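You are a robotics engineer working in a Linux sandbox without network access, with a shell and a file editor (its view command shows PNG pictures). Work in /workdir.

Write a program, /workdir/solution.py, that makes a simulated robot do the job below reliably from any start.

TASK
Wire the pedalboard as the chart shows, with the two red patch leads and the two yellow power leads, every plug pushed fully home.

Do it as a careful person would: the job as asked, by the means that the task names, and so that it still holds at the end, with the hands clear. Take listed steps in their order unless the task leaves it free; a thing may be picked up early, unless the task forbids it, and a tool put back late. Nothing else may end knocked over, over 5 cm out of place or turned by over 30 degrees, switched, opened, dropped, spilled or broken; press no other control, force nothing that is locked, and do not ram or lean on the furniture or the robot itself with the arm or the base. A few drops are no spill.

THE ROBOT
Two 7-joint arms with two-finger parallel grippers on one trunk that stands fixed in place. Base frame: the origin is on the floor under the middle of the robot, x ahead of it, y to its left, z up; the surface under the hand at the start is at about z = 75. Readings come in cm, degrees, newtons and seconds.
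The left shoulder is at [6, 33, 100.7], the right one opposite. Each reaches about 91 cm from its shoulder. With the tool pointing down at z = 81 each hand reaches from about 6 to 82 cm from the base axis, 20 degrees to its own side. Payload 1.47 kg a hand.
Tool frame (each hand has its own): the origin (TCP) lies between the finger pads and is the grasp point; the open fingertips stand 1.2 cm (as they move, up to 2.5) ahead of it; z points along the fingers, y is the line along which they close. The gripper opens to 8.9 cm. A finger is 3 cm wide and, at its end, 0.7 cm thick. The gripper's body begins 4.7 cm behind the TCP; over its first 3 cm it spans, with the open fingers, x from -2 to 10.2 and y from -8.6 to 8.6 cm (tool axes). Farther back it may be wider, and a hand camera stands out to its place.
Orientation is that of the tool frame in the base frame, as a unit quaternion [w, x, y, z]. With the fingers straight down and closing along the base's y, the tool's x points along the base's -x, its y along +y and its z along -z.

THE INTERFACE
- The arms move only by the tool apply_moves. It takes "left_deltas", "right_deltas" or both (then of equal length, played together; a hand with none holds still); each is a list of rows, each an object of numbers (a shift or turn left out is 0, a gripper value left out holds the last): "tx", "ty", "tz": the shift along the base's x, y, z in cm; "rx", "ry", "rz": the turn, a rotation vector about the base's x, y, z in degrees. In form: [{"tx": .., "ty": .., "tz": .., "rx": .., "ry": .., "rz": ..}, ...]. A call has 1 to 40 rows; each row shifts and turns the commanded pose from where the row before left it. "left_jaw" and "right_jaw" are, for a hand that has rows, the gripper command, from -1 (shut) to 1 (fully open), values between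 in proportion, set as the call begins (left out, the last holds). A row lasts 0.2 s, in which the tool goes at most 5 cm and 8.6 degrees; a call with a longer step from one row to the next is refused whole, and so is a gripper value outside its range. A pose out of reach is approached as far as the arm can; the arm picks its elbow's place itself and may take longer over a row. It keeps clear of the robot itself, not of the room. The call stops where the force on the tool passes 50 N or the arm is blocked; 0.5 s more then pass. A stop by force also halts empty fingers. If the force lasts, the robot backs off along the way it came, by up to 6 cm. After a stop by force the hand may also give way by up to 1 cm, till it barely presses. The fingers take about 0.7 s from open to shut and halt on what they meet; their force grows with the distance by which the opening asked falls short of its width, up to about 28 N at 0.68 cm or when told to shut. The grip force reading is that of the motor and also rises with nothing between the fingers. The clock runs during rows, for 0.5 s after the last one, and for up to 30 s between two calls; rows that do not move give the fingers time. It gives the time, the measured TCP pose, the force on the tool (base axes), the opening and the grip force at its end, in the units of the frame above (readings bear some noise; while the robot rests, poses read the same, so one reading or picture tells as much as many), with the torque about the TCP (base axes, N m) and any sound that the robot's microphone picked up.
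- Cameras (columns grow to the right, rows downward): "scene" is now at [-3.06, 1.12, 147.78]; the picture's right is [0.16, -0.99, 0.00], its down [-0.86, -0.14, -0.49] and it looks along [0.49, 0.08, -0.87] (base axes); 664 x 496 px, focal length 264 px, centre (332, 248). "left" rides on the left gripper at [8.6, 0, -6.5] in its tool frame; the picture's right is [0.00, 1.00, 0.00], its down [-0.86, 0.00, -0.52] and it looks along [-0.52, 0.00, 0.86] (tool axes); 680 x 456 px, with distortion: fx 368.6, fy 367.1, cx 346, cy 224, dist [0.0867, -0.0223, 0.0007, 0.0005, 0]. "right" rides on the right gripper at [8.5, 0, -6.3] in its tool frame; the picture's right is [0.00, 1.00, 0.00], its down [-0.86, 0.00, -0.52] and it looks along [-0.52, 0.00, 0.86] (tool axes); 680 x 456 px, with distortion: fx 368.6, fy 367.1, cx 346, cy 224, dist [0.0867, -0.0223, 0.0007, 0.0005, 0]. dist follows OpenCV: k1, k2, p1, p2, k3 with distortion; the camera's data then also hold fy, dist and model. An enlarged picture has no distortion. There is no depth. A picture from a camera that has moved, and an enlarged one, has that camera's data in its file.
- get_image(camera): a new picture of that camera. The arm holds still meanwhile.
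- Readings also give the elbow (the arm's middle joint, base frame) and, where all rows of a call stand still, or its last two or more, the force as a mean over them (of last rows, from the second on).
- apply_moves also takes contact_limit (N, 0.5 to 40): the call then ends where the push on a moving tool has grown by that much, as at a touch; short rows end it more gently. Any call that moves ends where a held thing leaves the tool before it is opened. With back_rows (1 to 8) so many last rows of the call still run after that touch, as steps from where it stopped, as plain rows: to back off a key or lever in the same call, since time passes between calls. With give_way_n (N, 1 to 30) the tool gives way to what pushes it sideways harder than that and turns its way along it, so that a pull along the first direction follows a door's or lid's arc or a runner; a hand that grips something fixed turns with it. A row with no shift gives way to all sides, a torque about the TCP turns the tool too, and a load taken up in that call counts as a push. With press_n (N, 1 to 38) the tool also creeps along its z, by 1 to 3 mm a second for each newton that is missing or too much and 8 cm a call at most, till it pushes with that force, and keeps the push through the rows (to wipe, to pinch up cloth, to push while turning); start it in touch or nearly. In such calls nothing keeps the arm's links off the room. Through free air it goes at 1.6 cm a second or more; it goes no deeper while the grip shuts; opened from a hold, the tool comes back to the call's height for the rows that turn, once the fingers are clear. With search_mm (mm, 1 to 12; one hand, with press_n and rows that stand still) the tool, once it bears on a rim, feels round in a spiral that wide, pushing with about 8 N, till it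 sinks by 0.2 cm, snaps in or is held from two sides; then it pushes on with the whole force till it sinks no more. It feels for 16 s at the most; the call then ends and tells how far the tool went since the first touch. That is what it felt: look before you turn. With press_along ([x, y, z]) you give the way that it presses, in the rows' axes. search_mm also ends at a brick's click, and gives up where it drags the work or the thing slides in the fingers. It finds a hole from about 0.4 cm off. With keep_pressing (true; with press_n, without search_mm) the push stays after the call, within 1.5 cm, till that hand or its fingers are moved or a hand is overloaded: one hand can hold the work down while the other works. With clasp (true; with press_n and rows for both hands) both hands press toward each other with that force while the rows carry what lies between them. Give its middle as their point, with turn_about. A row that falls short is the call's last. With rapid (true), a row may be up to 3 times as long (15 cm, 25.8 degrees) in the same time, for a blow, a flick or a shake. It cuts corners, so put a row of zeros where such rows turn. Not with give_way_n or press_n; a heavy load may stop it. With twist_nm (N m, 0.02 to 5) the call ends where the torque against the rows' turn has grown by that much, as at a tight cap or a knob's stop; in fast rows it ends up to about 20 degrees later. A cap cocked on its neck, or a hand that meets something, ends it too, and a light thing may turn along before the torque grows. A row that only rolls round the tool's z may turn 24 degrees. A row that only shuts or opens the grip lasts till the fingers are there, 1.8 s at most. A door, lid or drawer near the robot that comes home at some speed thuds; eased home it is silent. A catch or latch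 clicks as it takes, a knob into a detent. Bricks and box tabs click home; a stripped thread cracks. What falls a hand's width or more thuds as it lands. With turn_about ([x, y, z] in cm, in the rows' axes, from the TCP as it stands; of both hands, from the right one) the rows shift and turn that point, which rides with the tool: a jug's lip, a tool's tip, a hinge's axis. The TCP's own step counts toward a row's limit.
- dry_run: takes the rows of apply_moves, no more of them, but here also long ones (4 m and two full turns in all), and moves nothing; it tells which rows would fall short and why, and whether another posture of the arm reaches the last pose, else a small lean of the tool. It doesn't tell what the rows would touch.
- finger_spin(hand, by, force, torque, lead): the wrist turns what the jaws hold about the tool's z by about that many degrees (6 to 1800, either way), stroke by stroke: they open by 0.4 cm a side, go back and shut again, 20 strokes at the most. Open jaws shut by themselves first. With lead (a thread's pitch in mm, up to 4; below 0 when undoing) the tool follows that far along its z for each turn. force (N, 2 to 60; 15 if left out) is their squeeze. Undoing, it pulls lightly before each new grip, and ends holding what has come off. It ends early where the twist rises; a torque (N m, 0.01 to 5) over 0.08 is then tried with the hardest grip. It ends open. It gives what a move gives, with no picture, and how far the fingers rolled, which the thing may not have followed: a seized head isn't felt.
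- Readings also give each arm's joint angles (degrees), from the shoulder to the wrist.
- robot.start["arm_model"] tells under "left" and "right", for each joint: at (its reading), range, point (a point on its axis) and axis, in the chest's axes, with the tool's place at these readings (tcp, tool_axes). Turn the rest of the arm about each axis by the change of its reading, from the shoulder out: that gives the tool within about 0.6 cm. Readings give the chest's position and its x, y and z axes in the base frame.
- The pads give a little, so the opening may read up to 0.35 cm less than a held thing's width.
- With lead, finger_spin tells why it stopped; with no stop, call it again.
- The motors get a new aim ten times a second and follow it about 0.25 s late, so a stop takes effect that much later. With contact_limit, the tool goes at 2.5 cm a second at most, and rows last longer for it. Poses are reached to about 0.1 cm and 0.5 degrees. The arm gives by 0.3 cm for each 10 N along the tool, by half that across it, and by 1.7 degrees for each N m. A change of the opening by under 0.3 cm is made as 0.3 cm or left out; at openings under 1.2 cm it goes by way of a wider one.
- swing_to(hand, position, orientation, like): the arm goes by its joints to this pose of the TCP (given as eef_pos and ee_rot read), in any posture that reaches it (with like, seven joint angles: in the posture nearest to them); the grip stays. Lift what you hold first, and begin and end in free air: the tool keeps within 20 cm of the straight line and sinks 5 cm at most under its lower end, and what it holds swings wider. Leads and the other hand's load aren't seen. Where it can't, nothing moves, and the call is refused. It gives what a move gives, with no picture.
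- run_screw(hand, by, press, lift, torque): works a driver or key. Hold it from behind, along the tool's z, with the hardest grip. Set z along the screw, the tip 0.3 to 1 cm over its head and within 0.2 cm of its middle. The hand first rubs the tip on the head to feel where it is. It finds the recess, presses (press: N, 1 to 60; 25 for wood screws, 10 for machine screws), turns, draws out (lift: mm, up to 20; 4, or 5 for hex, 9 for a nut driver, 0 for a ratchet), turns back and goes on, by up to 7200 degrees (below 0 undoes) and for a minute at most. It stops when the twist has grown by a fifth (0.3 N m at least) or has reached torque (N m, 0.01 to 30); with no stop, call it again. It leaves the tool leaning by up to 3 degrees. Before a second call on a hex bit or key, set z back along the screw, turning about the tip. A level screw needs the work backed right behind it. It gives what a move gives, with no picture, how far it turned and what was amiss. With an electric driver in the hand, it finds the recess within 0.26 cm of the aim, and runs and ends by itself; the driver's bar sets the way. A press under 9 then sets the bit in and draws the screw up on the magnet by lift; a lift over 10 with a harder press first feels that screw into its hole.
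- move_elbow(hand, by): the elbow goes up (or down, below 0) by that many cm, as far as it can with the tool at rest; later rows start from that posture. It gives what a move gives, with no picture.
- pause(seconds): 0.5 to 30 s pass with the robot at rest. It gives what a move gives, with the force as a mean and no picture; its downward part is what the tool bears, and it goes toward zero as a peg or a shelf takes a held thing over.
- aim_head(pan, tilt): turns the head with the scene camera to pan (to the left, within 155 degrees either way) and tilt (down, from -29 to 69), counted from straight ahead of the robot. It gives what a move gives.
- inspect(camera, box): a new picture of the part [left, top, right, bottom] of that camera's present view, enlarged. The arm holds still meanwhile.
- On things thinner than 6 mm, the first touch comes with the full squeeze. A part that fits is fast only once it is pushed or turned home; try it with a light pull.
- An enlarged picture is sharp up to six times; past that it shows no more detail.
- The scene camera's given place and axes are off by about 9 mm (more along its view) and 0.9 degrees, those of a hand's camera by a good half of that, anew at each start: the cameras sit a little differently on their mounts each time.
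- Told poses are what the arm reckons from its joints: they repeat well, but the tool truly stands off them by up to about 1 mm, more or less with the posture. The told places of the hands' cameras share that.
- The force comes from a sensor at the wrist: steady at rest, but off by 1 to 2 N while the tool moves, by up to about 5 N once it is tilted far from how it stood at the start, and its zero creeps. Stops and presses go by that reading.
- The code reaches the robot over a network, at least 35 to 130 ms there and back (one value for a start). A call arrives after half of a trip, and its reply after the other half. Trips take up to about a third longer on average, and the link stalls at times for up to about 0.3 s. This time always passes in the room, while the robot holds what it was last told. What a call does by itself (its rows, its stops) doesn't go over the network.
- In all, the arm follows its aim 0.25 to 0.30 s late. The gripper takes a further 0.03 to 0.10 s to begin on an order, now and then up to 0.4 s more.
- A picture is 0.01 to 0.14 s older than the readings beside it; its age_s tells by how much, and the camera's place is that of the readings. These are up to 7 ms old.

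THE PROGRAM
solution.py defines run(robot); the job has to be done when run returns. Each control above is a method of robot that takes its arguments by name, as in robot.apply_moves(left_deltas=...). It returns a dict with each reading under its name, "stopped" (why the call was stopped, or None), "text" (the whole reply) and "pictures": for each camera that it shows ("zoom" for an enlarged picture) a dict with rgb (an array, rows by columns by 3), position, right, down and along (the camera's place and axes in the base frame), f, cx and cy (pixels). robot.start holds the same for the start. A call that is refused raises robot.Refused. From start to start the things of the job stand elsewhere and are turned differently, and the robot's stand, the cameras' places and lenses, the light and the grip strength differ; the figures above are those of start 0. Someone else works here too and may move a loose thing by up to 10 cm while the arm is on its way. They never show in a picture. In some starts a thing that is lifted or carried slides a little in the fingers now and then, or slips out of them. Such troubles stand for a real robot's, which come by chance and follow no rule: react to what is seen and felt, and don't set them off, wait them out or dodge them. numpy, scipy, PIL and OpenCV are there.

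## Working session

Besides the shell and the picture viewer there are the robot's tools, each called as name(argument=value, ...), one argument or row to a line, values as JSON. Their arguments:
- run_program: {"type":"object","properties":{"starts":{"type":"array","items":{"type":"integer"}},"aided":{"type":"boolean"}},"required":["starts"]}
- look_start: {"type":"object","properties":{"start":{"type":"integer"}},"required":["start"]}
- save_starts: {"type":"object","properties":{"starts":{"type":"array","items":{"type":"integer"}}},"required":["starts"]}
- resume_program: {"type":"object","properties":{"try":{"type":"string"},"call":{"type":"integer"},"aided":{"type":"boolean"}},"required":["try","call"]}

Start 0 reads:
t: 0.0
left_eef_pos: [42.85, 17.48, 103.58]
left_ee_rot: [0.0, 0.0, 1.0, 0.0]
left_contact_force: [0.0, 0.0, 0.0]
left_torque: [0.0, 0.0, 0.0]
left_gripper_width: 8.87
left_finger_force: 0.1
left_joint angles: [65.9, -19.7, -37.1, 121.1, -12.2, 75.2, -146.3]
left_elbow: [6.4, 39.68, 129.7]
right_eef_pos: [38.12, -26.34, 111.81]
right_ee_rot: [0.0, -0.001, 1.0, 0.0]
right_contact_force: [0.0, 0.0, 0.0]
right_torque: [0.0, 0.0, 0.0]
right_gripper_width: 8.87
right_finger_force: 0.0
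right_joint angles: [76.8, -43.3, -40.1, 116.7, -26.5, 98.1, -138.8]
right_elbow: [5.41, -50.49, 124.81]
chest position: [-0.01, 0.0, 100.7]
chest axes: [[1.0, 0.0004, 0.0], [-0.0004, 1.0, 0.0], [0.0, 0.0, 1.0]]
head pan, tilt: [8.9, 60.6]
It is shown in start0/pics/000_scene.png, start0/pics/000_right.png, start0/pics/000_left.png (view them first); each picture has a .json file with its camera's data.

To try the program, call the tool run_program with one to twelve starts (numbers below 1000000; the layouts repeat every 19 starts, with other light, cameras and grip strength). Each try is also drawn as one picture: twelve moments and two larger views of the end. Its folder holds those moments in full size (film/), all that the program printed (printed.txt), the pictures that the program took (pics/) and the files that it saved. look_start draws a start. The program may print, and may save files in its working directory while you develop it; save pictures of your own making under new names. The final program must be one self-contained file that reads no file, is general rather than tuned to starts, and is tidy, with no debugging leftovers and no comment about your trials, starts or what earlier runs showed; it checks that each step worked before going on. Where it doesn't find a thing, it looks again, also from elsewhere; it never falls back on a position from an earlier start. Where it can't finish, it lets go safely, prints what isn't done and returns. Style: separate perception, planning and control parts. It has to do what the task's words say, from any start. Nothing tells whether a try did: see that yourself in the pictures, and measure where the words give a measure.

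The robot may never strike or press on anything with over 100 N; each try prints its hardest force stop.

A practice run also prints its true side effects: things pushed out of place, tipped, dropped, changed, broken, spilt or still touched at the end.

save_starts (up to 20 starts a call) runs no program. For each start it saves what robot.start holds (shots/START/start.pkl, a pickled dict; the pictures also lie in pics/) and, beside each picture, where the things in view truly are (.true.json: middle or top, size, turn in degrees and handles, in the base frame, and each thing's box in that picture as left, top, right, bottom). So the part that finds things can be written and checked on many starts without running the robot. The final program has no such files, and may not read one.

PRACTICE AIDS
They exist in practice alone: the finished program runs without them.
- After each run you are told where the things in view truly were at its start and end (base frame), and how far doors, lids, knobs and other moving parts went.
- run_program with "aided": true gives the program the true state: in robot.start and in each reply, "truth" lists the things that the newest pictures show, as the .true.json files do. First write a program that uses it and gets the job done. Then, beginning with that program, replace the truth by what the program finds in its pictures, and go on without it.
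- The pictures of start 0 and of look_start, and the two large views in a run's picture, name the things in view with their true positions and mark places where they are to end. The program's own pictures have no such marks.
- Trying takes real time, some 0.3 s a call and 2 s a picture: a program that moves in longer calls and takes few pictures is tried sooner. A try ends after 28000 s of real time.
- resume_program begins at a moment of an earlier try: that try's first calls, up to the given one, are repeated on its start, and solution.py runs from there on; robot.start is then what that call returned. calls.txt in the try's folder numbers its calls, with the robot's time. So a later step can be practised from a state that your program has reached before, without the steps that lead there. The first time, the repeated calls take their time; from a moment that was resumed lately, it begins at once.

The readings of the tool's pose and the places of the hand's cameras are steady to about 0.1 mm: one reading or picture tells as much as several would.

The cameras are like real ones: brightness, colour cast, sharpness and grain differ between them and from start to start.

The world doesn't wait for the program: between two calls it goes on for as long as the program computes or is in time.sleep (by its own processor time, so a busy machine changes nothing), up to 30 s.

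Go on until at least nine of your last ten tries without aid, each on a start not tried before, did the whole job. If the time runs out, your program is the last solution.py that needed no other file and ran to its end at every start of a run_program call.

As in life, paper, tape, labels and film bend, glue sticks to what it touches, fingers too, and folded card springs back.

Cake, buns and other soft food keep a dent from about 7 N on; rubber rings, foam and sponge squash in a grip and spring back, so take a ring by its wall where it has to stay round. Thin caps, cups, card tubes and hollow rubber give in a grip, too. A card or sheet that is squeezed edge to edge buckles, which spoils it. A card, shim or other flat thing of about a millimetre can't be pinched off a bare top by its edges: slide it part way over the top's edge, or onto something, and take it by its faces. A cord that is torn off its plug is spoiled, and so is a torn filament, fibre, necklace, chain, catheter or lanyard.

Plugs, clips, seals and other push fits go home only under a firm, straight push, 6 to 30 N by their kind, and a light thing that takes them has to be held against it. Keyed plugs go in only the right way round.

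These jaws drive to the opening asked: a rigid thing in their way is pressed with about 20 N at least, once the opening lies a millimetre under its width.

```bash
cd /workdir; ls -laR . | head -50; cat start0/pics/*.json; nproc; free -g; python3 -c "import numpy, scipy, cv2, PIL, sys; print(sys.version, numpy.__version__, scipy.__version__, cv2.__version__)"
```

```text
.:
total 16
drwxr-xr-x  4 agent agent 4096 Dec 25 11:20 .
drwxr-xr-x 22 root  root  4096 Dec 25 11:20 ..
drwxr-xr-x  2 agent agent 4096 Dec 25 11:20 pics
drwxr-xr-x  3 agent agent 4096 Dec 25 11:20 start0

./pics:
total 8
drwxr-xr-x 2 agent agent 4096 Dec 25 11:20 .
drwxr-xr-x 4 agent agent 4096 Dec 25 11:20 ..

./start0:
total 12
drwxr-xr-x 3 agent agent 4096 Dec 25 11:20 .
drwxr-xr-x 4 agent agent 4096 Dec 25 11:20 ..
drwxr-xr-x 2 agent agent 4096 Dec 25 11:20 pics

./start0/pics:
total 1336
drwxr-xr-x 2 agent agent   4096 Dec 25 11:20 .
drwxr-xr-x 3 agent agent   4096 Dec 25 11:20 ..
-rw-r--r-- 1 agent agent    272 Jan  1  1970 000_left.json
-rw-r--r-- 1 agent agent 423647 Jan  1  1970 000_left.png
-rw-r--r-- 1 agent agent    270 Jan  1  1970 000_right.json
-rw-r--r-- 1 agent agent 399049 Jan  1  1970 000_right.png
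-rw-r--r-- 1 agent agent    195 Jan  1  1970 000_scene.json
-rw-r--r-- 1 agent agent 519556 Jan  1  1970 000_scene.png
{"position": [34.26, 17.39, 110.03], "right": [-0.0008, 1.0, -0.0007], "down": [0.8558, 0.001, 0.5174], "along": [0.5174, -0.0001, -0.8558], "f": 368.6, "cx": 346.0, "cy": 224.0, "fy": 367.1, "dist": [0.0867, -0.0223, 0.0007, 0.0005, 0], "model": "radial", "age_s": 0.021}{"position": [29.54, -26.3, 118.17], "right": [-0.0027, 1.0, -0.0014], "down": [0.8554, 0.0031, 0.518], "along": [0.518, 0.0002, -0.8554], "f": 368.6, "cx": 346.0, "cy": 224.0, "fy": 367.1, "dist": [0.0867, -0.0223, 0.0007, 0.0005, 0], "model": "radial", "age_s": 0.048}{"position": [-3.06, 1.12, 147.78], "right": [0.1554, -0.9879, 0.0], "down": [-0.8604, -0.1353, -0.4914], "along": [0.4854, 0.0764, -0.8709], "f": 263.8, "cx": 332.0, "cy": 248.0, "age_s": 0.032}2
               total        used        free      shared  buff/cache   available
Mem:               3           0           3           0           0           3
Swap:              0           0           0
3.13.15 (main, Aug  5 2026, 12:25:43) [GCC 15.3.0] 2.3.5 1.16.1 4.12.0
```

View /workdir/start0/pics/000_scene.png

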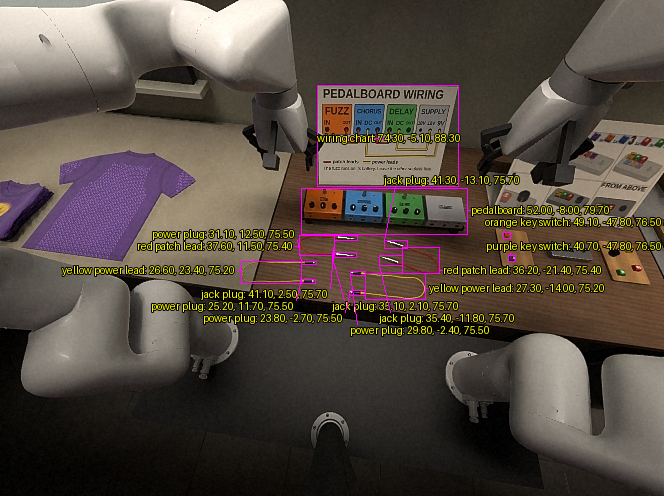

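View /workdir/start0/pics/000_right.png

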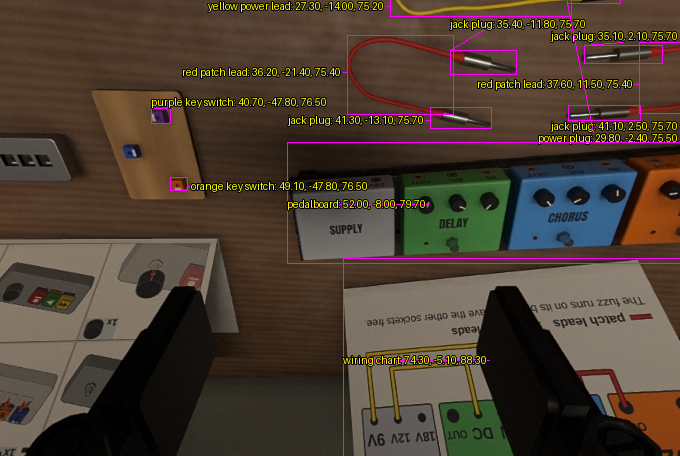

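View /workdir/start0/pics/000_left.png

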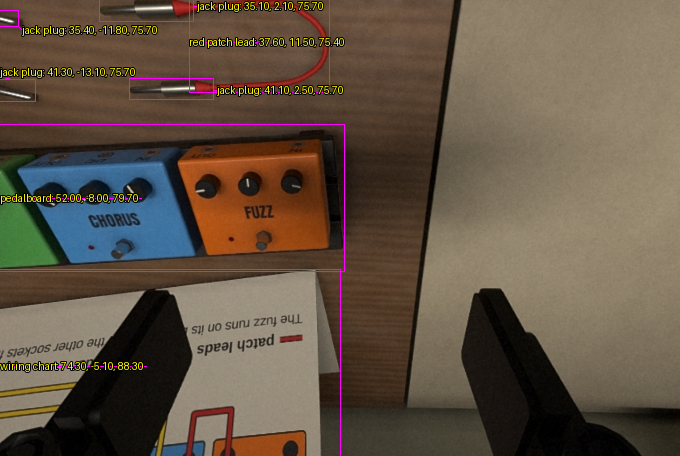

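save_starts(
  starts=[0,1,2,3,4,5,6,7,8,9,10,11,12,13,14,15,16,17,18],
)

```text
shots/0: start.pkl, pics/000_scene.true.json, pics/000_right.true.json, pics/000_left.true.json
shots/1: start.pkl, pics/000_scene.true.json, pics/000_right.true.json, pics/000_left.true.json
shots/2: start.pkl, pics/000_scene.true.json, pics/000_right.true.json, pics/000_left.true.json
shots/3: start.pkl, pics/000_scene.true.json, pics/000_right.true.json, pics/000_left.true.json
shots/4: start.pkl, pics/000_scene.true.json, pics/000_right.true.json, pics/000_left.true.json
shots/5: start.pkl, pics/000_scene.true.json, pics/000_right.true.json, pics/000_left.true.json
shots/6: start.pkl, pics/000_scene.true.json, pics/000_right.true.json, pics/000_left.true.json
shots/7: start.pkl, pics/000_scene.true.json, pics/000_right.true.json, pics/000_left.true.json
shots/8: start.pkl, pics/000_scene.true.json, pics/000_right.true.json, pics/000_left.true.json
shots/9: start.pkl, pics/000_scene.true.json, pics/000_right.true.json, pics/000_left.true.json
shots/10: start.pkl, pics/000_scene.true.json, pics/000_right.true.json, pics/000_left.true.json
shots/11: start.pkl, pics/000_scene.true.json, pics/000_right.true.json, pics/000_left.true.json
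shots/12: start.pkl, pics/000_scene.true.json, pics/000_right.true.json, pics/000_left.true.json
shots/13: start.pkl, pics/000_scene.true.json, pics/000_right.true.json, pics/000_left.true.json
shots/14: start.pkl, pics/000_scene.true.json, pics/000_right.true.json, pics/000_left.true.json
shots/15: start.pkl, pics/000_scene.true.json, pics/000_right.true.json, pics/000_left.true.json
shots/16: start.pkl, pics/000_scene.true.json, pics/000_right.true.json, pics/000_left.true.json
shots/17: start.pkl, pics/000_scene.true.json, pics/000_right.true.json, pics/000_left.true.json
shots/18: start.pkl, pics/000_scene.true.json, pics/000_right.true.json, pics/000_left.true.json
```

```bash
cd /workdir; ls -R shots | head -40; cat shots/0/pics/*scene*.true.json 2>/dev/null || cat shots/0/*scene*.true.json
```

```text
shots:
0
1
10
11
12
13
14
15
16
17
18
2
3
4
5
6
7
8
9

shots/0:
pics
start.pkl

shots/0/pics:
000_left.json
000_left.png
000_left.true.json
000_right.json
000_right.png
000_right.true.json
000_scene.json
000_scene.png
000_scene.true.json

shots/1:
pics
start.pkl

{"time_s": 0.0, "things": [{"name": "red patch lead", "centre": [37.6, 11.5, 75.4], "corners": [[35.7, 15.5, 75.2], [34.9, 5.6, 75.7], [40.9, 6.0, 75.7], [39.1, 15.8, 75.2]], "top_z": 75.7, "box": [299, 235, 334, 255]}, {"name": "jack plug", "centre": [41.1, 2.5, 75.7], "size": [1.4, 1.4, 7.2], "yaw": -177.0, "tilt": 90, "foot_top_z": [75.0, 76.4], "box": [334, 235, 357, 240]}, {"name": "jack plug", "centre": [35.1, 2.1, 75.7], "size": [1.4, 1.4, 7.2], "yaw": -177.0, "tilt": 90, "foot_top_z": [75.0, 76.4], "box": [332, 252, 356, 257]}, {"name": "red patch lead", "centre": [36.2, -21.4, 75.4], "corners": [[33.6, -25.1, 75.2], [36.9, -25.7, 75.2], [40.5, -16.6, 75.7], [34.6, -15.2, 75.7]], "top_z": 75.7, "box":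 [402, 247, 439, 273]}, {"name": "jack plug", "centre": [35.4, -11.8, 75.7], "size": [1.4, 1.4, 7.2], "yaw": -13.0, "tilt": 90, "foot_top_z": [75.0, 76.4], "box": [379, 255, 402, 265]}, {"name": "jack plug", "centre": [41.3, -13.1, 75.7], "size": [1.4, 1.4, 7.2], "yaw": -13.0, "tilt": 90, "foot_top_z": [75.0, 76.4], "box": [384, 240, 407, 248]}, {"name": "yellow power lead", "centre": [26.6, 23.4, 75.2], "corners": [[23.2, 30.0, 75.2], [24.9, 13.8, 75.5], [30.8, 14.6, 75.5], [27.7, 30.5, 75.2]], "top_z": 75.5, "box": [241, 261, 301, 283]}, {"name": "power plug", "centre": [31.1, 12.5, 75.5], "size": [1.0, 1.0, 4.6], "yaw": -172.0, "tilt": 90, "foot_top_z": [75.0, 76.0], "box": [301, 261, 316, 264]}, {"name": "power plug", "centre": [25.2, 11.7, 75.5], "size": [1.0, 1.0, 4.6], "yaw": -172.0, "tilt": 90, "foot_top_z": [75.0, 76.0], "box": [300, 279, 315, 283]}, {"name": "yellow power lead", "centre": [27.3, -14.0, 75.2], "corners": [[23.9, -4.9, 75.5], [25.5, -20.9, 75.2], [30.0, -20.9, 75.2], [29.9, -4.6, 75.5]], "top_z": 75.5, "box": [365, 273, 425, 299]}, {"name": "power plug", "centre": [23.8, -2.7, 75.5], "size": [1.0, 1.0, 4.6], "yaw": 3.0, "tilt": 90, "foot_top_z": [75.0, 76.0], "box": [349, 290, 365, 295]}, {"name": "power plug", "centre": [29.8, -2.4, 75.5], "size": [1.0, 1.0, 4.6], "yaw": 3.0, "tilt": 90, "foot_top_z": [75.0, 76.0], "box": [350, 271, 365, 275]}, {"name": "pedalboard", "centre": [52.0, -8.0, 79.7], "size": [50.8, 12.2, 9.4], "yaw": -86.0, "tilt": 0, "foot_top_z": [75.0, 84.4], "box": [301, 188, 467, 234]}, {"name": "purple key switch", "centre": [40.7, -47.8, 76.5], "size": [1.6, 1.6, 1.8], "yaw": -180.0, "tilt": 0, "foot_top_z": [75.6, 77.5], "box": [508, 255, 515, 261]}, {"name": "orange key switch", "centre": [49.1, -47.8, 76.5], "size": [1.6,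 1.6, 1.8], "yaw": -90.0, "tilt": 0, "foot_top_z": [75.6, 77.5], "box": [503, 232, 510, 238]}, {"name": "wiring chart", "centre": [74.3, -5.1, 88.3], "size": [42.0, 19.3, 26.5], "yaw": -82.0, "tilt": 0, "foot_top_z": [75.0, 101.5], "box": [317, 85, 458, 186]}]}
```

```bash
cd /workdir; mkdir -p w; cat > w/mont.py <<'E'
import pickle, numpy as np, cv2, json
ims=[]
for s in range(19):
    d=pickle.load(open(f'shots/{s}/start.pkl','rb'))
    if s==0:
        for k,v in d.items():
            if k!='pictures': print(k, repr(v)[:1500])
        print({k:(v if k!='rgb' else v.shape) for k,v in d['pictures']['left'].items()})
    im=d['pictures']['scene']['rgb'][:,:,::-1].copy()
    cv2.putText(im,str(s),(5,480),0,1,(0,255,255),2)
    ims.append(im)
    t=json.load(open(f'shots/{s}/pics/000_scene.true.json'))
    print('---',s, d['left_eef_pos'], d['right_eef_pos'], d.get('head pan, tilt'), d['chest position'])
    for th in t['things']:
        if 'lead' in th['name']: continue
        print('  ',th['name'],th['centre'],th.get('size'),th.get('yaw'))
ims.append(ims[0]*0)
for k in range(0,20,4):
    cv2.imwrite(f'w/m{k//4}.png',np.vstack([np.hstack(ims[k:k+2]),np.hstack(ims[k+2:k+4])]))
E
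python3 w/mont.py
```

```text
stopped None
text 't: 0.0\nleft_eef_pos: [42.85, 17.48, 103.58]\nleft_ee_rot: [0.0, 0.0, 1.0, 0.0]\nleft_contact_force: [0.0, 0.0, 0.0]\nleft_torque: [0.0, 0.0, 0.0]\nleft_gripper_width: 8.87\nleft_finger_force: 0.1\nleft_joint angles: [65.9, -19.7, -37.1, 121.1, -12.2, 75.2, -146.3]\nleft_elbow: [6.4, 39.68, 129.7]\nright_eef_pos: [38.12, -26.34, 111.81]\nright_ee_rot: [0.0, -0.001, 1.0, 0.0]\nright_contact_force: [0.0, 0.0, 0.0]\nright_torque: [0.0, 0.0, 0.0]\nright_gripper_width: 8.87\nright_finger_force: 0.0\nright_joint angles: [76.8, -43.3, -40.1, 116.7, -26.5, 98.1, -138.8]\nright_elbow: [5.41, -50.49, 124.81]\nchest position: [-0.01, 0.0, 100.7]\nchest axes: [[1.0, 0.0004, 0.0], [-0.0004, 1.0, 0.0], [0.0, 0.0, 1.0]]\nhead pan, tilt: [8.9, 60.6]'
t 0.0
left_eef_pos [42.85, 17.48, 103.58]
left_ee_rot [0.0, 0.0, 1.0, 0.0]
left_contact_force [0.0, 0.0, 0.0]
left_torque [0.0, 0.0, 0.0]
left_gripper_width 8.87
left_finger_force 0.1
left_joint angles [65.9, -19.7, -37.1, 121.1, -12.2, 75.2, -146.3]
left_elbow [6.4, 39.68, 129.7]
right_eef_pos [38.12, -26.34, 111.81]
right_ee_rot [0.0, -0.001, 1.0, 0.0]
right_contact_force [0.0, 0.0, 0.0]
right_torque [0.0, 0.0, 0.0]
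right_gripper_width 8.87
right_finger_force 0.0
right_joint angles [76.8, -43.3, -40.1, 116.7, -26.5, 98.1, -138.8]
right_elbow [5.41, -50.49, 124.81]
chest position [-0.01, 0.0, 100.7]
chest axes [[1.0, 0.0004, 0.0], [-0.0004, 1.0, 0.0], [0.0, 0.0, 1.0]]
head pan, tilt [8.9, 60.6]
arm_model {'left': {'at': [65.9, -19.74, -37.07, 121.12, -12.17, 75.21, -146.34], 'range': [[-175.0, 175.0], [-116.0, 118.0], [-175.0, 175.0], [-3.0, 181.0], [-175.0, 175.0], [-95.0, 178.0], [-175.0, 175.0]], 'point': [[6.0, 33.0, 0.0], [6.0, 33.0, 0.0], [1.96, 42.04, 27.58], [6.46, 39.73, 28.99], [36.54, 21.67, 27.56], [36.54, 21.67, 27.56], [42.87, 17.47, 17.86]], 'axis': [[0.0, 0.0, -1.0], [0.9128, 0.4083, 0.0], [0.1379, -0.3084, -0.9412], [0.4966, 0.8437, -0.2037], [-0.8049, 0.5355, 0.2557], [0.5539, 0.8326, 0.0001], [0.0003, -0.0003, 1.0]], 'slides': [False, False, False, False, False, False, False], 'tcp': [42.86, 17.47, 2.88], 'tool_axes': [[-1.0, -0.0004, 0.0003], [-0.0004, 1.0, 0.0003], [-0.0003, 0.0003, -1.0]]}, 'right': {'at': [76.78, -43.28, -40.06, 116.73, -26.51, 98.12, -138.84], 'range': [[-175.0, 175.0], [-116.0, 118.0], [-175.0, 175.0], [-3.0, 181.0], [-175.0, 175.0], [-95.0, 178.0], [-175.0, 175.0]], 'point': [[6.0, -33.0, 0.0], [6.0, -33.0, 0.0], [1.41, -52.55, 21.33], [5.36, -50.48, 24.09], [32.39, -31.35, 35.79], [32.39, -31.35, 35.79], [38.1, -26.34, 26.09]], 'axis': [[0.0, 0.0, 1.0], [-0.9735, 0.2287, 0.0], [-0.1568, -0.6673, 0.7281], [-0.6379, 0.6312, 0.4412], [0.7439, 0.6532, 0.1411], [-0.6597, 0.7515, -0.0008], [0.0004, -0.0007, -1.0]], 'slides': [False, False, False, False, False, False, False], 'tcp': [38.11, -26.35, 11.11], 'tool_axes': [[-1.0, -0.002, -0.0004], [-0.002, 1.0, -0.0007], [0.0004, -0.0007, -1.0]]}}
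{'position': array([ 34.26,  17.39, 110.03]), 'right': array([-8.e-04,  1.e+00, -7.e-04]), 'down': array([0.8558, 0.001 , 0.5174]), 'along': array([ 5.174e-01, -1.000e-04, -8.558e-01]), 'f': 368.6, 'cx': 346.0, 'cy': 224.0, 'fy': 367.1, 'dist': array([ 0.0867, -0.0223,  0.0007,  0.0005,  0.    ]), 'model': 'radial', 'age_s': 0.021, 'rgb': (456, 680, 3)}
--- 0 [42.85, 17.48, 103.58] [38.12, -26.34, 111.81] [8.9, 60.6] [-0.01, 0.0, 100.7]
   jack plug [41.1, 2.5, 75.7] [1.4, 1.4, 7.2] -177.0
   jack plug [35.1, 2.1, 75.7] [1.4, 1.4, 7.2] -177.0
   jack plug [35.4, -11.8, 75.7] [1.4, 1.4, 7.2] -13.0
   jack plug [41.3, -13.1, 75.7] [1.4, 1.4, 7.2] -13.0
   power plug [31.1, 12.5, 75.5] [1.0, 1.0, 4.6] -172.0
   power plug [25.2, 11.7, 75.5] [1.0, 1.0, 4.6] -172.0
   power plug [23.8, -2.7, 75.5] [1.0, 1.0, 4.6] 3.0
   power plug [29.8, -2.4, 75.5] [1.0, 1.0, 4.6] 3.0
   pedalboard [52.0, -8.0, 79.7] [50.8, 12.2, 9.4] -86.0
   purple key switch [40.7, -47.8, 76.5] [1.6, 1.6, 1.8] -180.0
   orange key switch [49.1, -47.8, 76.5] [1.6, 1.6, 1.8] -90.0
   wiring chart [74.3, -5.1, 88.3] [42.0, 19.3, 26.5] -82.0
--- 1 [38.32, 8.01, 113.06] [41.23, -21.01, 104.58] [-15.9, 53.7] [-0.01, 0.01, 100.71]
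   jack plug [53.3, 2.9, 75.7] [1.4, 1.4, 7.2] 167.0
   jack plug [47.5, 4.3, 75.7] [1.4, 1.4, 7.2] 167.0
   jack plug [45.9, -20.2, 75.7] [1.4, 1.4, 7.2] 22.0
   jack plug [51.4, -18.0, 75.7] [1.4, 1.4, 7.2] 23.0
   power plug [53.1, -10.4, 75.5] [1.0, 1.0, 4.6] 176.0
   power plug [47.1, -10.0, 75.5] [1.0, 1.0, 4.6] 176.0
   power plug [35.2, -12.1, 75.5] [1.0, 1.0, 4.6] -6.0
   power plug [41.2, -12.7, 75.5] [1.0, 1.0, 4.6] -6.0
   pedalboard [63.8, -7.7, 79.7] [50.8, 12.2, 9.4] -91.0
   purple key switch [50.7, -52.8, 76.5] [1.6, 1.6, 1.8] -180.0
--- 2 [37.03, 12.67, 108.88] [36.22, -15.1, 110.64] [-6.1, 58.6] [0.01, 0.03, 100.71]
   jack plug [42.3, 0.1, 75.7] [1.4, 1.4, 7.2] 169.0
   jack plug [36.4, 1.3, 75.7] [1.4, 1.4, 7.2] 169.0
   jack plug [36.8, -15.0, 75.7] [1.4, 1.4, 7.2] 16.0
   jack plug [42.6, -13.4, 75.7] [1.4, 1.4, 7.2] 16.0
   power plug [28.6, -10.3, 75.5] [1.0, 1.0, 4.6] 177.0
   power plug [22.6, -10.0, 75.5] [1.0, 1.0, 4.6] 177.0
   power plug [23.4, -0.8, 75.5] [1.0, 1.0, 4.6] -2.0
   power plug [29.4, -1.0, 75.5] [1.0, 1.0, 4.6] -2.0
   pedalboard [53.7, -2.6, 79.7] [50.8, 12.2, 9.4] -89.0
--- 3 [47.82, 35.54, 106.67] [38.47, -7.25, 109.65] [6.6, 56.4] [0.0, 0.0, 100.7]
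   jack plug [48.3, 24.8, 75.7] [1.4, 1.4, 7.2] 169.0
   jack plug [42.4, 25.9, 75.7] [1.4, 1.4, 7.2] 169.0
   jack plug [41.2, -1.5, 75.7] [1.4, 1.4, 7.2] -17.0
   jack plug [46.9, -3.3, 75.7] [1.4, 1.4, 7.2] -17.0
   power plug [37.6, 16.5, 75.5] [1.0, 1.0, 4.6] -165.0
   power plug [31.8, 14.9, 75.5] [1.0, 1.0, 4.6] -165.0
   power plug [41.9, 17.1, 75.5] [1.0, 1.0, 4.6] -17.0
   power plug [47.6, 15.3, 75.5] [1.0, 1.0, 4.6] -17.0
   pedalboard [58.4, 13.8, 79.7] [50.8, 12.2, 9.4] -89.0
   purple key switch [45.7, -32.8, 76.5] [1.6, 1.6, 1.8] -180.0
   orange key switch [54.1, -32.8, 76.5] [1.6, 1.6, 1.8] -90.0
--- 4 [40.45, 22.4, 107.14] [36.4, -14.48, 110.23] [6.8, 56.5] [-0.01, -0.01, 100.69]
   jack plug [45.3, 12.5, 75.7] [1.4, 1.4, 7.2] -176.0
   jack plug [39.3, 12.1, 75.7] [1.4, 1.4, 7.2] -176.0
   jack plug [39.2, -10.0, 75.7] [1.4, 1.4, 7.2] 3.0
   jack plug [45.3, -9.7, 75.7] [1.4, 1.4, 7.2] 3.0
   power plug [35.7, 5.5, 75.5] [1.0, 1.0, 4.6] -173.0
   power plug [29.7, 4.9, 75.5] [1.0, 1.0, 4.6] -173.0
   power plug [39.8, 4.4, 75.5] [1.0, 1.0, 4.6] -5.0
   power plug [45.8, 3.9, 75.5] [1.0, 1.0, 4.6] -5.0
   pedalboard [56.6, -1.5, 79.7] [50.8, 12.2, 9.4] -94.0
--- 5 [38.73, 5.75, 107.82] [40.25, -22.87, 109.78] [-5.0, 59.4] [0.0, 0.01, 100.73]
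   jack plug [40.6, 4.7, 75.7] [1.4, 1.4, 7.2] -172.0
   jack plug [34.7, 3.8, 75.7] [1.4, 1.4, 7.2] -172.0
   jack plug [36.8, -16.7, 75.7] [1.4, 1.4, 7.2] -23.0
   jack plug [42.2, -19.0, 75.7] [1.4, 1.4, 7.2] -23.0
   power plug [29.4, 2.2, 75.5] [1.0, 1.0, 4.6] -176.0
   power plug [23.4, 1.8, 75.5] [1.0, 1.0, 4.6] -176.0
   power plug [24.8, -13.1, 75.5] [1.0, 1.0, 4.6] 22.0
   power plug [30.2, -10.6, 75.5] [1.0, 1.0, 4.6] 23.0
   pedalboard [52.9, -8.4, 79.7] [50.8, 12.2, 9.4] -91.0
   purple key switch [40.7, -52.8, 76.5] [1.6, 1.6, 1.8] -180.0
   wiring chart [74.6, -9.4, 88.3] [42.0, 19.3, 26.5] -79.0
--- 6 [35.94, 15.51, 110.7] [41.01, -21.46, 104.79] [-0.6, 60.1] [0.03, -0.0, 100.69]
   jack plug [42.2, 3.3, 75.7] [1.4, 1.4, 7.2] 176.0
   jack plug [36.2, 3.8, 75.7] [1.4, 1.4, 7.2] 176.0
   jack plug [36.1, -17.8, 75.7] [1.4, 1.4, 7.2] 17.0
   jack plug [41.8, -16.1, 75.7] [1.4, 1.4, 7.2] 17.0
   power plug [29.1, 4.8, 75.5] [1.0, 1.0, 4.6] 146.0
   power plug [24.2, 8.2, 75.5] [1.0, 1.0, 4.6] 146.0
   power plug [23.2, -0.9, 75.5] [1.0, 1.0, 4.6] -15.0
   power plug [28.9, -2.5, 75.5] [1.0, 1.0, 4.6] -15.0
   pedalboard [52.3, -1.0, 79.7] [50.8, 12.2, 9.4] -90.0
   purple key switch [40.7, -47.8, 76.5] [1.6, 1.6, 1.8] -180.0
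   orange key switch [49.1, -47.8, 76.5] [1.6, 1.6, 1.8] -90.0
   switch rack [44.9, -50.0, 75.5] [9.6, 13.6, 1.0] -90.0
--- 7 [40.25, 22.81, 108.64] [38.14, -8.88, 111.92] [4.7, 60.4] [-0.0, 0.01, 100.71]
   jack plug [40.0, 19.9, 75.7] [1.4, 1.4, 7.2] 167.0
   jack plug [34.2, 21.2, 75.7] [1.4, 1.4, 7.2] 167.0
   jack plug [34.5, 1.5, 75.7] [1.4, 1.4, 7.2] 8.0
   jack plug [40.5, 2.3, 75.7] [1.4, 1.4, 7.2] 8.0
   power plug [30.1, 13.3, 75.5] [1.0, 1.0, 4.6] 168.0
   power plug [24.2, 14.6, 75.5] [1.0, 1.0, 4.6] 168.0
   power plug [24.0, 2.9, 75.5] [1.0, 1.0, 4.6] -20.0
   power plug [29.6, 0.8, 75.5] [1.0, 1.0, 4.6] -20.0
   pedalboard [52.1, 9.4, 79.7] [50.8, 12.2, 9.4] -95.0
--- 8 [33.71, 19.93, 112.94] [37.77, -10.18, 106.13] [13.8, 59.3] [-0.01, 0.01, 100.7]
   jack plug [43.3, 23.0, 75.7] [1.4, 1.4, 7.2] 174.0
   jack plug [37.3, 23.6, 75.7] [1.4, 1.4, 7.2] 174.0
   jack plug [36.6, -8.0, 75.7] [1.4, 1.4, 7.2] 1.0
   jack plug [42.6, -8.0, 75.7] [1.4, 1.4, 7.2] 1.0
   power plug [31.1, 18.7, 75.5] [1.0, 1.0, 4.6] 157.0
   power plug [25.5, 21.1, 75.5] [1.0, 1.0, 4.6] 157.0
   power plug [26.8, 3.4, 75.5] [1.0, 1.0, 4.6] -2.0
   power plug [32.8, 3.2, 75.5] [1.0, 1.0, 4.6] -2.0
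   pedalboard [53.4, 9.7, 79.7] [50.8, 12.2, 9.4] -89.0
   purple key switch [40.7, -37.8, 76.5] [1.6, 1.6, 1.8] -180.0
   orange key switch [49.1, -37.8, 76.5] [1.6, 1.6, 1.8] -90.0
   switch rack [44.9, -40.0, 75.5] [9.6, 13.6, 1.0] -90.0
--- 9 [35.0, 17.62, 113.16] [41.2, -21.08, 108.36] [4.4, 53.7] [-0.01, 0.01, 100.72]
   jack plug [55.8, 9.8, 75.7] [1.4, 1.4, 7.2] 173.0
   jack plug [49.8, 10.5, 75.7] [1.4, 1.4, 7.2] 173.0
   jack plug [49.7, -2.7, 75.7] [1.4, 1.4, 7.2] 4.0
   jack plug [55.7, -2.3, 75.7] [1.4, 1.4, 7.2] 4.0
   power plug [45.0, 15.3, 75.5] [1.0, 1.0, 4.6] -153.0
   power plug [39.7, 12.5, 75.5] [1.0, 1.0, 4.6] -153.0
   power plug [42.4, -14.8, 75.5] [1.0, 1.0, 4.6] 18.0
   power plug [48.1, -12.9, 75.5] [1.0, 1.0, 4.6] 18.0
   purple key switch [55.7, -42.8, 76.5] [1.6, 1.6, 1.8] -180.0
   pedalboard [65.3, -2.6, 79.7] [50.8, 12.2, 9.4] -91.0
   switch rack [59.9, -45.0, 75.5] [9.6, 13.6, 1.0] -90.0
   orange key switch [64.1, -42.8, 76.5] [1.6, 1.6, 1.8] -90.0
--- 10 [39.3, 24.53, 108.57] [38.95, -3.98, 106.6] [8.2, 53.0] [-0.02, -0.01, 100.71]
   jack plug [50.0, 25.8, 75.7] [1.4, 1.4, 7.2] -177.0
   jack plug [44.0, 25.4, 75.7] [1.4, 1.4, 7.2] -177.0
   jack plug [44.5, 3.2, 75.7] [1.4, 1.4, 7.2] 5.0
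   jack plug [50.5, 3.7, 75.7] [1.4, 1.4, 7.2] 5.0
   power plug [47.4, 13.1, 75.5] [1.0, 1.0, 4.6] 157.0
   power plug [41.8, 15.4, 75.5] [1.0, 1.0, 4.6] 157.0
   power plug [35.3, 6.5, 75.5] [1.0, 1.0, 4.6] 1.0
   power plug [41.3, 6.7, 75.5] [1.0, 1.0, 4.6] 1.0
   pedalboard [62.7, 13.5, 79.7] [50.8, 12.2, 9.4] -86.0
   purple key switch [50.7, -32.8, 76.5] [1.6, 1.6, 1.8] -180.0
--- 11 [38.0, 9.6, 110.53] [40.38, -22.59, 109.78] [-12.0, 58.2] [-0.0, -0.02, 100.7]
   jack plug [45.2, -1.5, 75.7] [1.4, 1.4, 7.2] 178.0
   jack plug [39.2, -1.2, 75.7] [1.4, 1.4, 7.2] 178.0
   jack plug [40.0, -13.4, 75.7] [1.4, 1.4, 7.2] -11.0
   jack plug [45.9, -14.6, 75.7] [1.4, 1.4, 7.2] -11.0
   power plug [36.6, 7.1, 75.5] [1.0, 1.0, 4.6] 161.0
   power plug [30.9, 9.0, 75.5] [1.0, 1.0, 4.6] 161.0
   power plug [29.5, -8.7, 75.5] [1.0, 1.0, 4.6] -29.0
   power plug [34.8, -11.6, 75.5] [1.0, 1.0, 4.6] -29.0
   pedalboard [57.7, -9.7, 79.7] [50.8, 12.2, 9.4] -84.0
--- 12 [37.27, 27.43, 111.09] [38.7, -5.55, 106.61] [16.2, 51.8] [0.0, 0.0, 100.71]
   jack plug [55.5, 21.3, 75.7] [1.4, 1.4, 7.2] -177.0
   jack plug [49.5, 20.9, 75.7] [1.4, 1.4, 7.2] -177.0
   jack plug [49.8, 3.6, 75.7] [1.4, 1.4, 7.2] -6.0
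   jack plug [56.0, 2.8, 75.7] [1.4, 1.4, 7.2] -7.0
   power plug [47.5, 29.0, 75.5] [1.0, 1.0, 4.6] -147.0
   power plug [42.5, 25.7, 75.5] [1.0, 1.0, 4.6] -147.0
   power plug [45.0, 13.4, 75.5] [1.0, 1.0, 4.6] -3.0
   power plug [51.0, 13.1, 75.5] [1.0, 1.0, 4.6] -3.0
   pedalboard [65.3, 9.2, 79.7] [50.8, 12.2, 9.4] -89.0
   purple key switch [55.7, -32.8, 76.5] [1.6, 1.6, 1.8] -180.0
--- 13 [44.01, 14.43, 106.53] [40.35, -22.65, 105.13] [4.5, 48.7] [0.01, 0.01, 100.72]
   jack plug [56.7, 7.9, 75.7] [1.4, 1.4, 7.2] -155.0
   jack plug [51.3, 5.4, 75.7] [1.4, 1.4, 7.2] -155.0
   jack plug [50.9, -16.6, 75.7] [1.4, 1.4, 7.2] -16.0
   jack plug [56.6, -18.3, 75.7] [1.4, 1.4, 7.2] -16.0
   power plug [45.8, 6.8, 75.5] [1.0, 1.0, 4.6] -167.0
   power plug [40.0, 5.4, 75.5] [1.0, 1.0, 4.6] -167.0
   power plug [47.9, -6.8, 75.5] [1.0, 1.0, 4.6] 14.0
   power plug [53.7, -5.3, 75.5] [1.0, 1.0, 4.6] 14.0
   pedalboard [68.2, -9.9, 79.7] [50.8, 12.2, 9.4] -89.0
   purple key switch [55.7, -52.8, 76.5] [1.6, 1.6, 1.8] -180.0
--- 14 [38.46, 25.79, 112.3] [38.06, -9.23, 111.56] [4.8, 50.8] [0.0, -0.01, 100.69]
   jack plug [57.5, 23.5, 75.7] [1.4, 1.4, 7.2] 161.0
   jack plug [51.8, 25.5, 75.7] [1.4, 1.4, 7.2] 161.0
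   jack plug [52.1, 4.0, 75.7] [1.4, 1.4, 7.2] -2.0
   jack plug [58.0, 3.9, 75.7] [1.4, 1.4, 7.2] -1.0
   power plug [47.5, 16.8, 75.5] [1.0, 1.0, 4.6] 165.0
   power plug [41.7, 18.4, 75.5] [1.0, 1.0, 4.6] 165.0
   power plug [47.1, -5.7, 75.5] [1.0, 1.0, 4.6] 14.0
   power plug [52.9, -4.2, 75.5] [1.0, 1.0, 4.6] 14.0
--- 15 [34.23, 19.04, 113.57] [37.57, -11.08, 108.78] [-1.0, 55.5] [-0.01, -0.01, 100.68]
   jack plug [50.9, 12.5, 75.7] [1.4, 1.4, 7.2] -162.0
   jack plug [45.2, 10.6, 75.7] [1.4, 1.4, 7.2] -162.0
   jack plug [45.4, -6.1, 75.7] [1.4, 1.4, 7.2] 15.0
   jack plug [51.2, -4.5, 75.7] [1.4, 1.4, 7.2] 15.0
   power plug [40.1, 14.0, 75.5] [1.0, 1.0, 4.6] -160.0
   power plug [34.5, 11.9, 75.5] [1.0, 1.0, 4.6] -160.0
   power plug [35.7, -12.9, 75.5] [1.0, 1.0, 4.6] -1.0
   power plug [41.7, -13.1, 75.5] [1.0, 1.0, 4.6] -1.0
   pedalboard [61.7, 1.6, 79.7] [50.8, 12.2, 9.4] -87.0
--- 16 [38.28, 8.48, 106.12] [32.17, -22.31, 113.47] [-7.0, 54.0] [-0.0, 0.01, 100.7]
   jack plug [52.7, -2.8, 75.7] [1.4, 1.4, 7.2] -176.0
   jack plug [46.7, -3.2, 75.7] [1.4, 1.4, 7.2] -176.0
   jack plug [45.1, -20.9, 75.7] [1.4, 1.4, 7.2] 13.0
   jack plug [51.0, -19.5, 75.7] [1.4, 1.4, 7.2] 13.0
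   power plug [40.0, 5.2, 75.5] [1.0, 1.0, 4.6] 179.0
   power plug [34.0, 5.4, 75.5] [1.0, 1.0, 4.6] 179.0
   power plug [39.7, -11.5, 75.5] [1.0, 1.0, 4.6] -8.0
   power plug [45.7, -12.4, 75.5] [1.0, 1.0, 4.6] -8.0
   pedalboard [63.1, -9.4, 79.7] [50.8, 12.2, 9.4] -92.0
--- 17 [41.01, 21.42, 109.3] [45.15, -20.22, 108.63] [11.8, 59.6] [0.0, -0.02, 100.72]
   jack plug [46.8, 11.6, 75.7] [1.4, 1.4, 7.2] -179.0
   jack plug [40.8, 11.5, 75.7] [1.4, 1.4, 7.2] -179.0
   jack plug [39.9, -5.0, 75.7] [1.4, 1.4, 7.2] -4.0
   jack plug [45.9, -5.5, 75.7] [1.4, 1.4, 7.2] -4.0
   power plug [34.1, 6.7, 75.5] [1.0, 1.0, 4.6] -175.0
   power plug [28.1, 6.2, 75.5] [1.0, 1.0, 4.6] -175.0
   power plug [27.5, -3.2, 75.5] [1.0, 1.0, 4.6] 4.0
   power plug [33.5, -2.8, 75.5] [1.0, 1.0, 4.6] 4.0
   pedalboard [57.5, -2.5, 79.7] [50.8, 12.2, 9.4] -93.0
   purple key switch [45.7, -42.8, 76.5] [1.6, 1.6, 1.8] -180.0
   orange key switch [54.1, -42.8, 76.5] [1.6, 1.6, 1.8] -90.0
   switch rack [49.9, -45.0, 75.5] [9.6, 13.6, 1.0] -90.0
--- 18 [34.49, 18.53, 113.6] [37.89, -9.93, 109.97] [7.0, 57.4] [-0.01, 0.0, 100.7]
   jack plug [47.7, 14.2, 75.7] [1.4, 1.4, 7.2] 165.0
   jack plug [41.9, 15.8, 75.7] [1.4, 1.4, 7.2] 165.0
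   jack plug [41.9, 1.2, 75.7] [1.4, 1.4, 7.2] 26.0
   jack plug [47.3, 3.8, 75.7] [1.4, 1.4, 7.2] 26.0
   power plug [36.8, 8.6, 75.5] [1.0, 1.0, 4.6] -180.0
   power plug [30.8, 8.6, 75.5] [1.0, 1.0, 4.6] -180.0
   power plug [30.5, -10.0, 75.5] [1.0, 1.0, 4.6] 6.0
   power plug [36.5, -9.4, 75.5] [1.0, 1.0, 4.6] 6.0
   pedalboard [58.0, 4.0, 79.7] [50.8, 12.2, 9.4] -88.0
```

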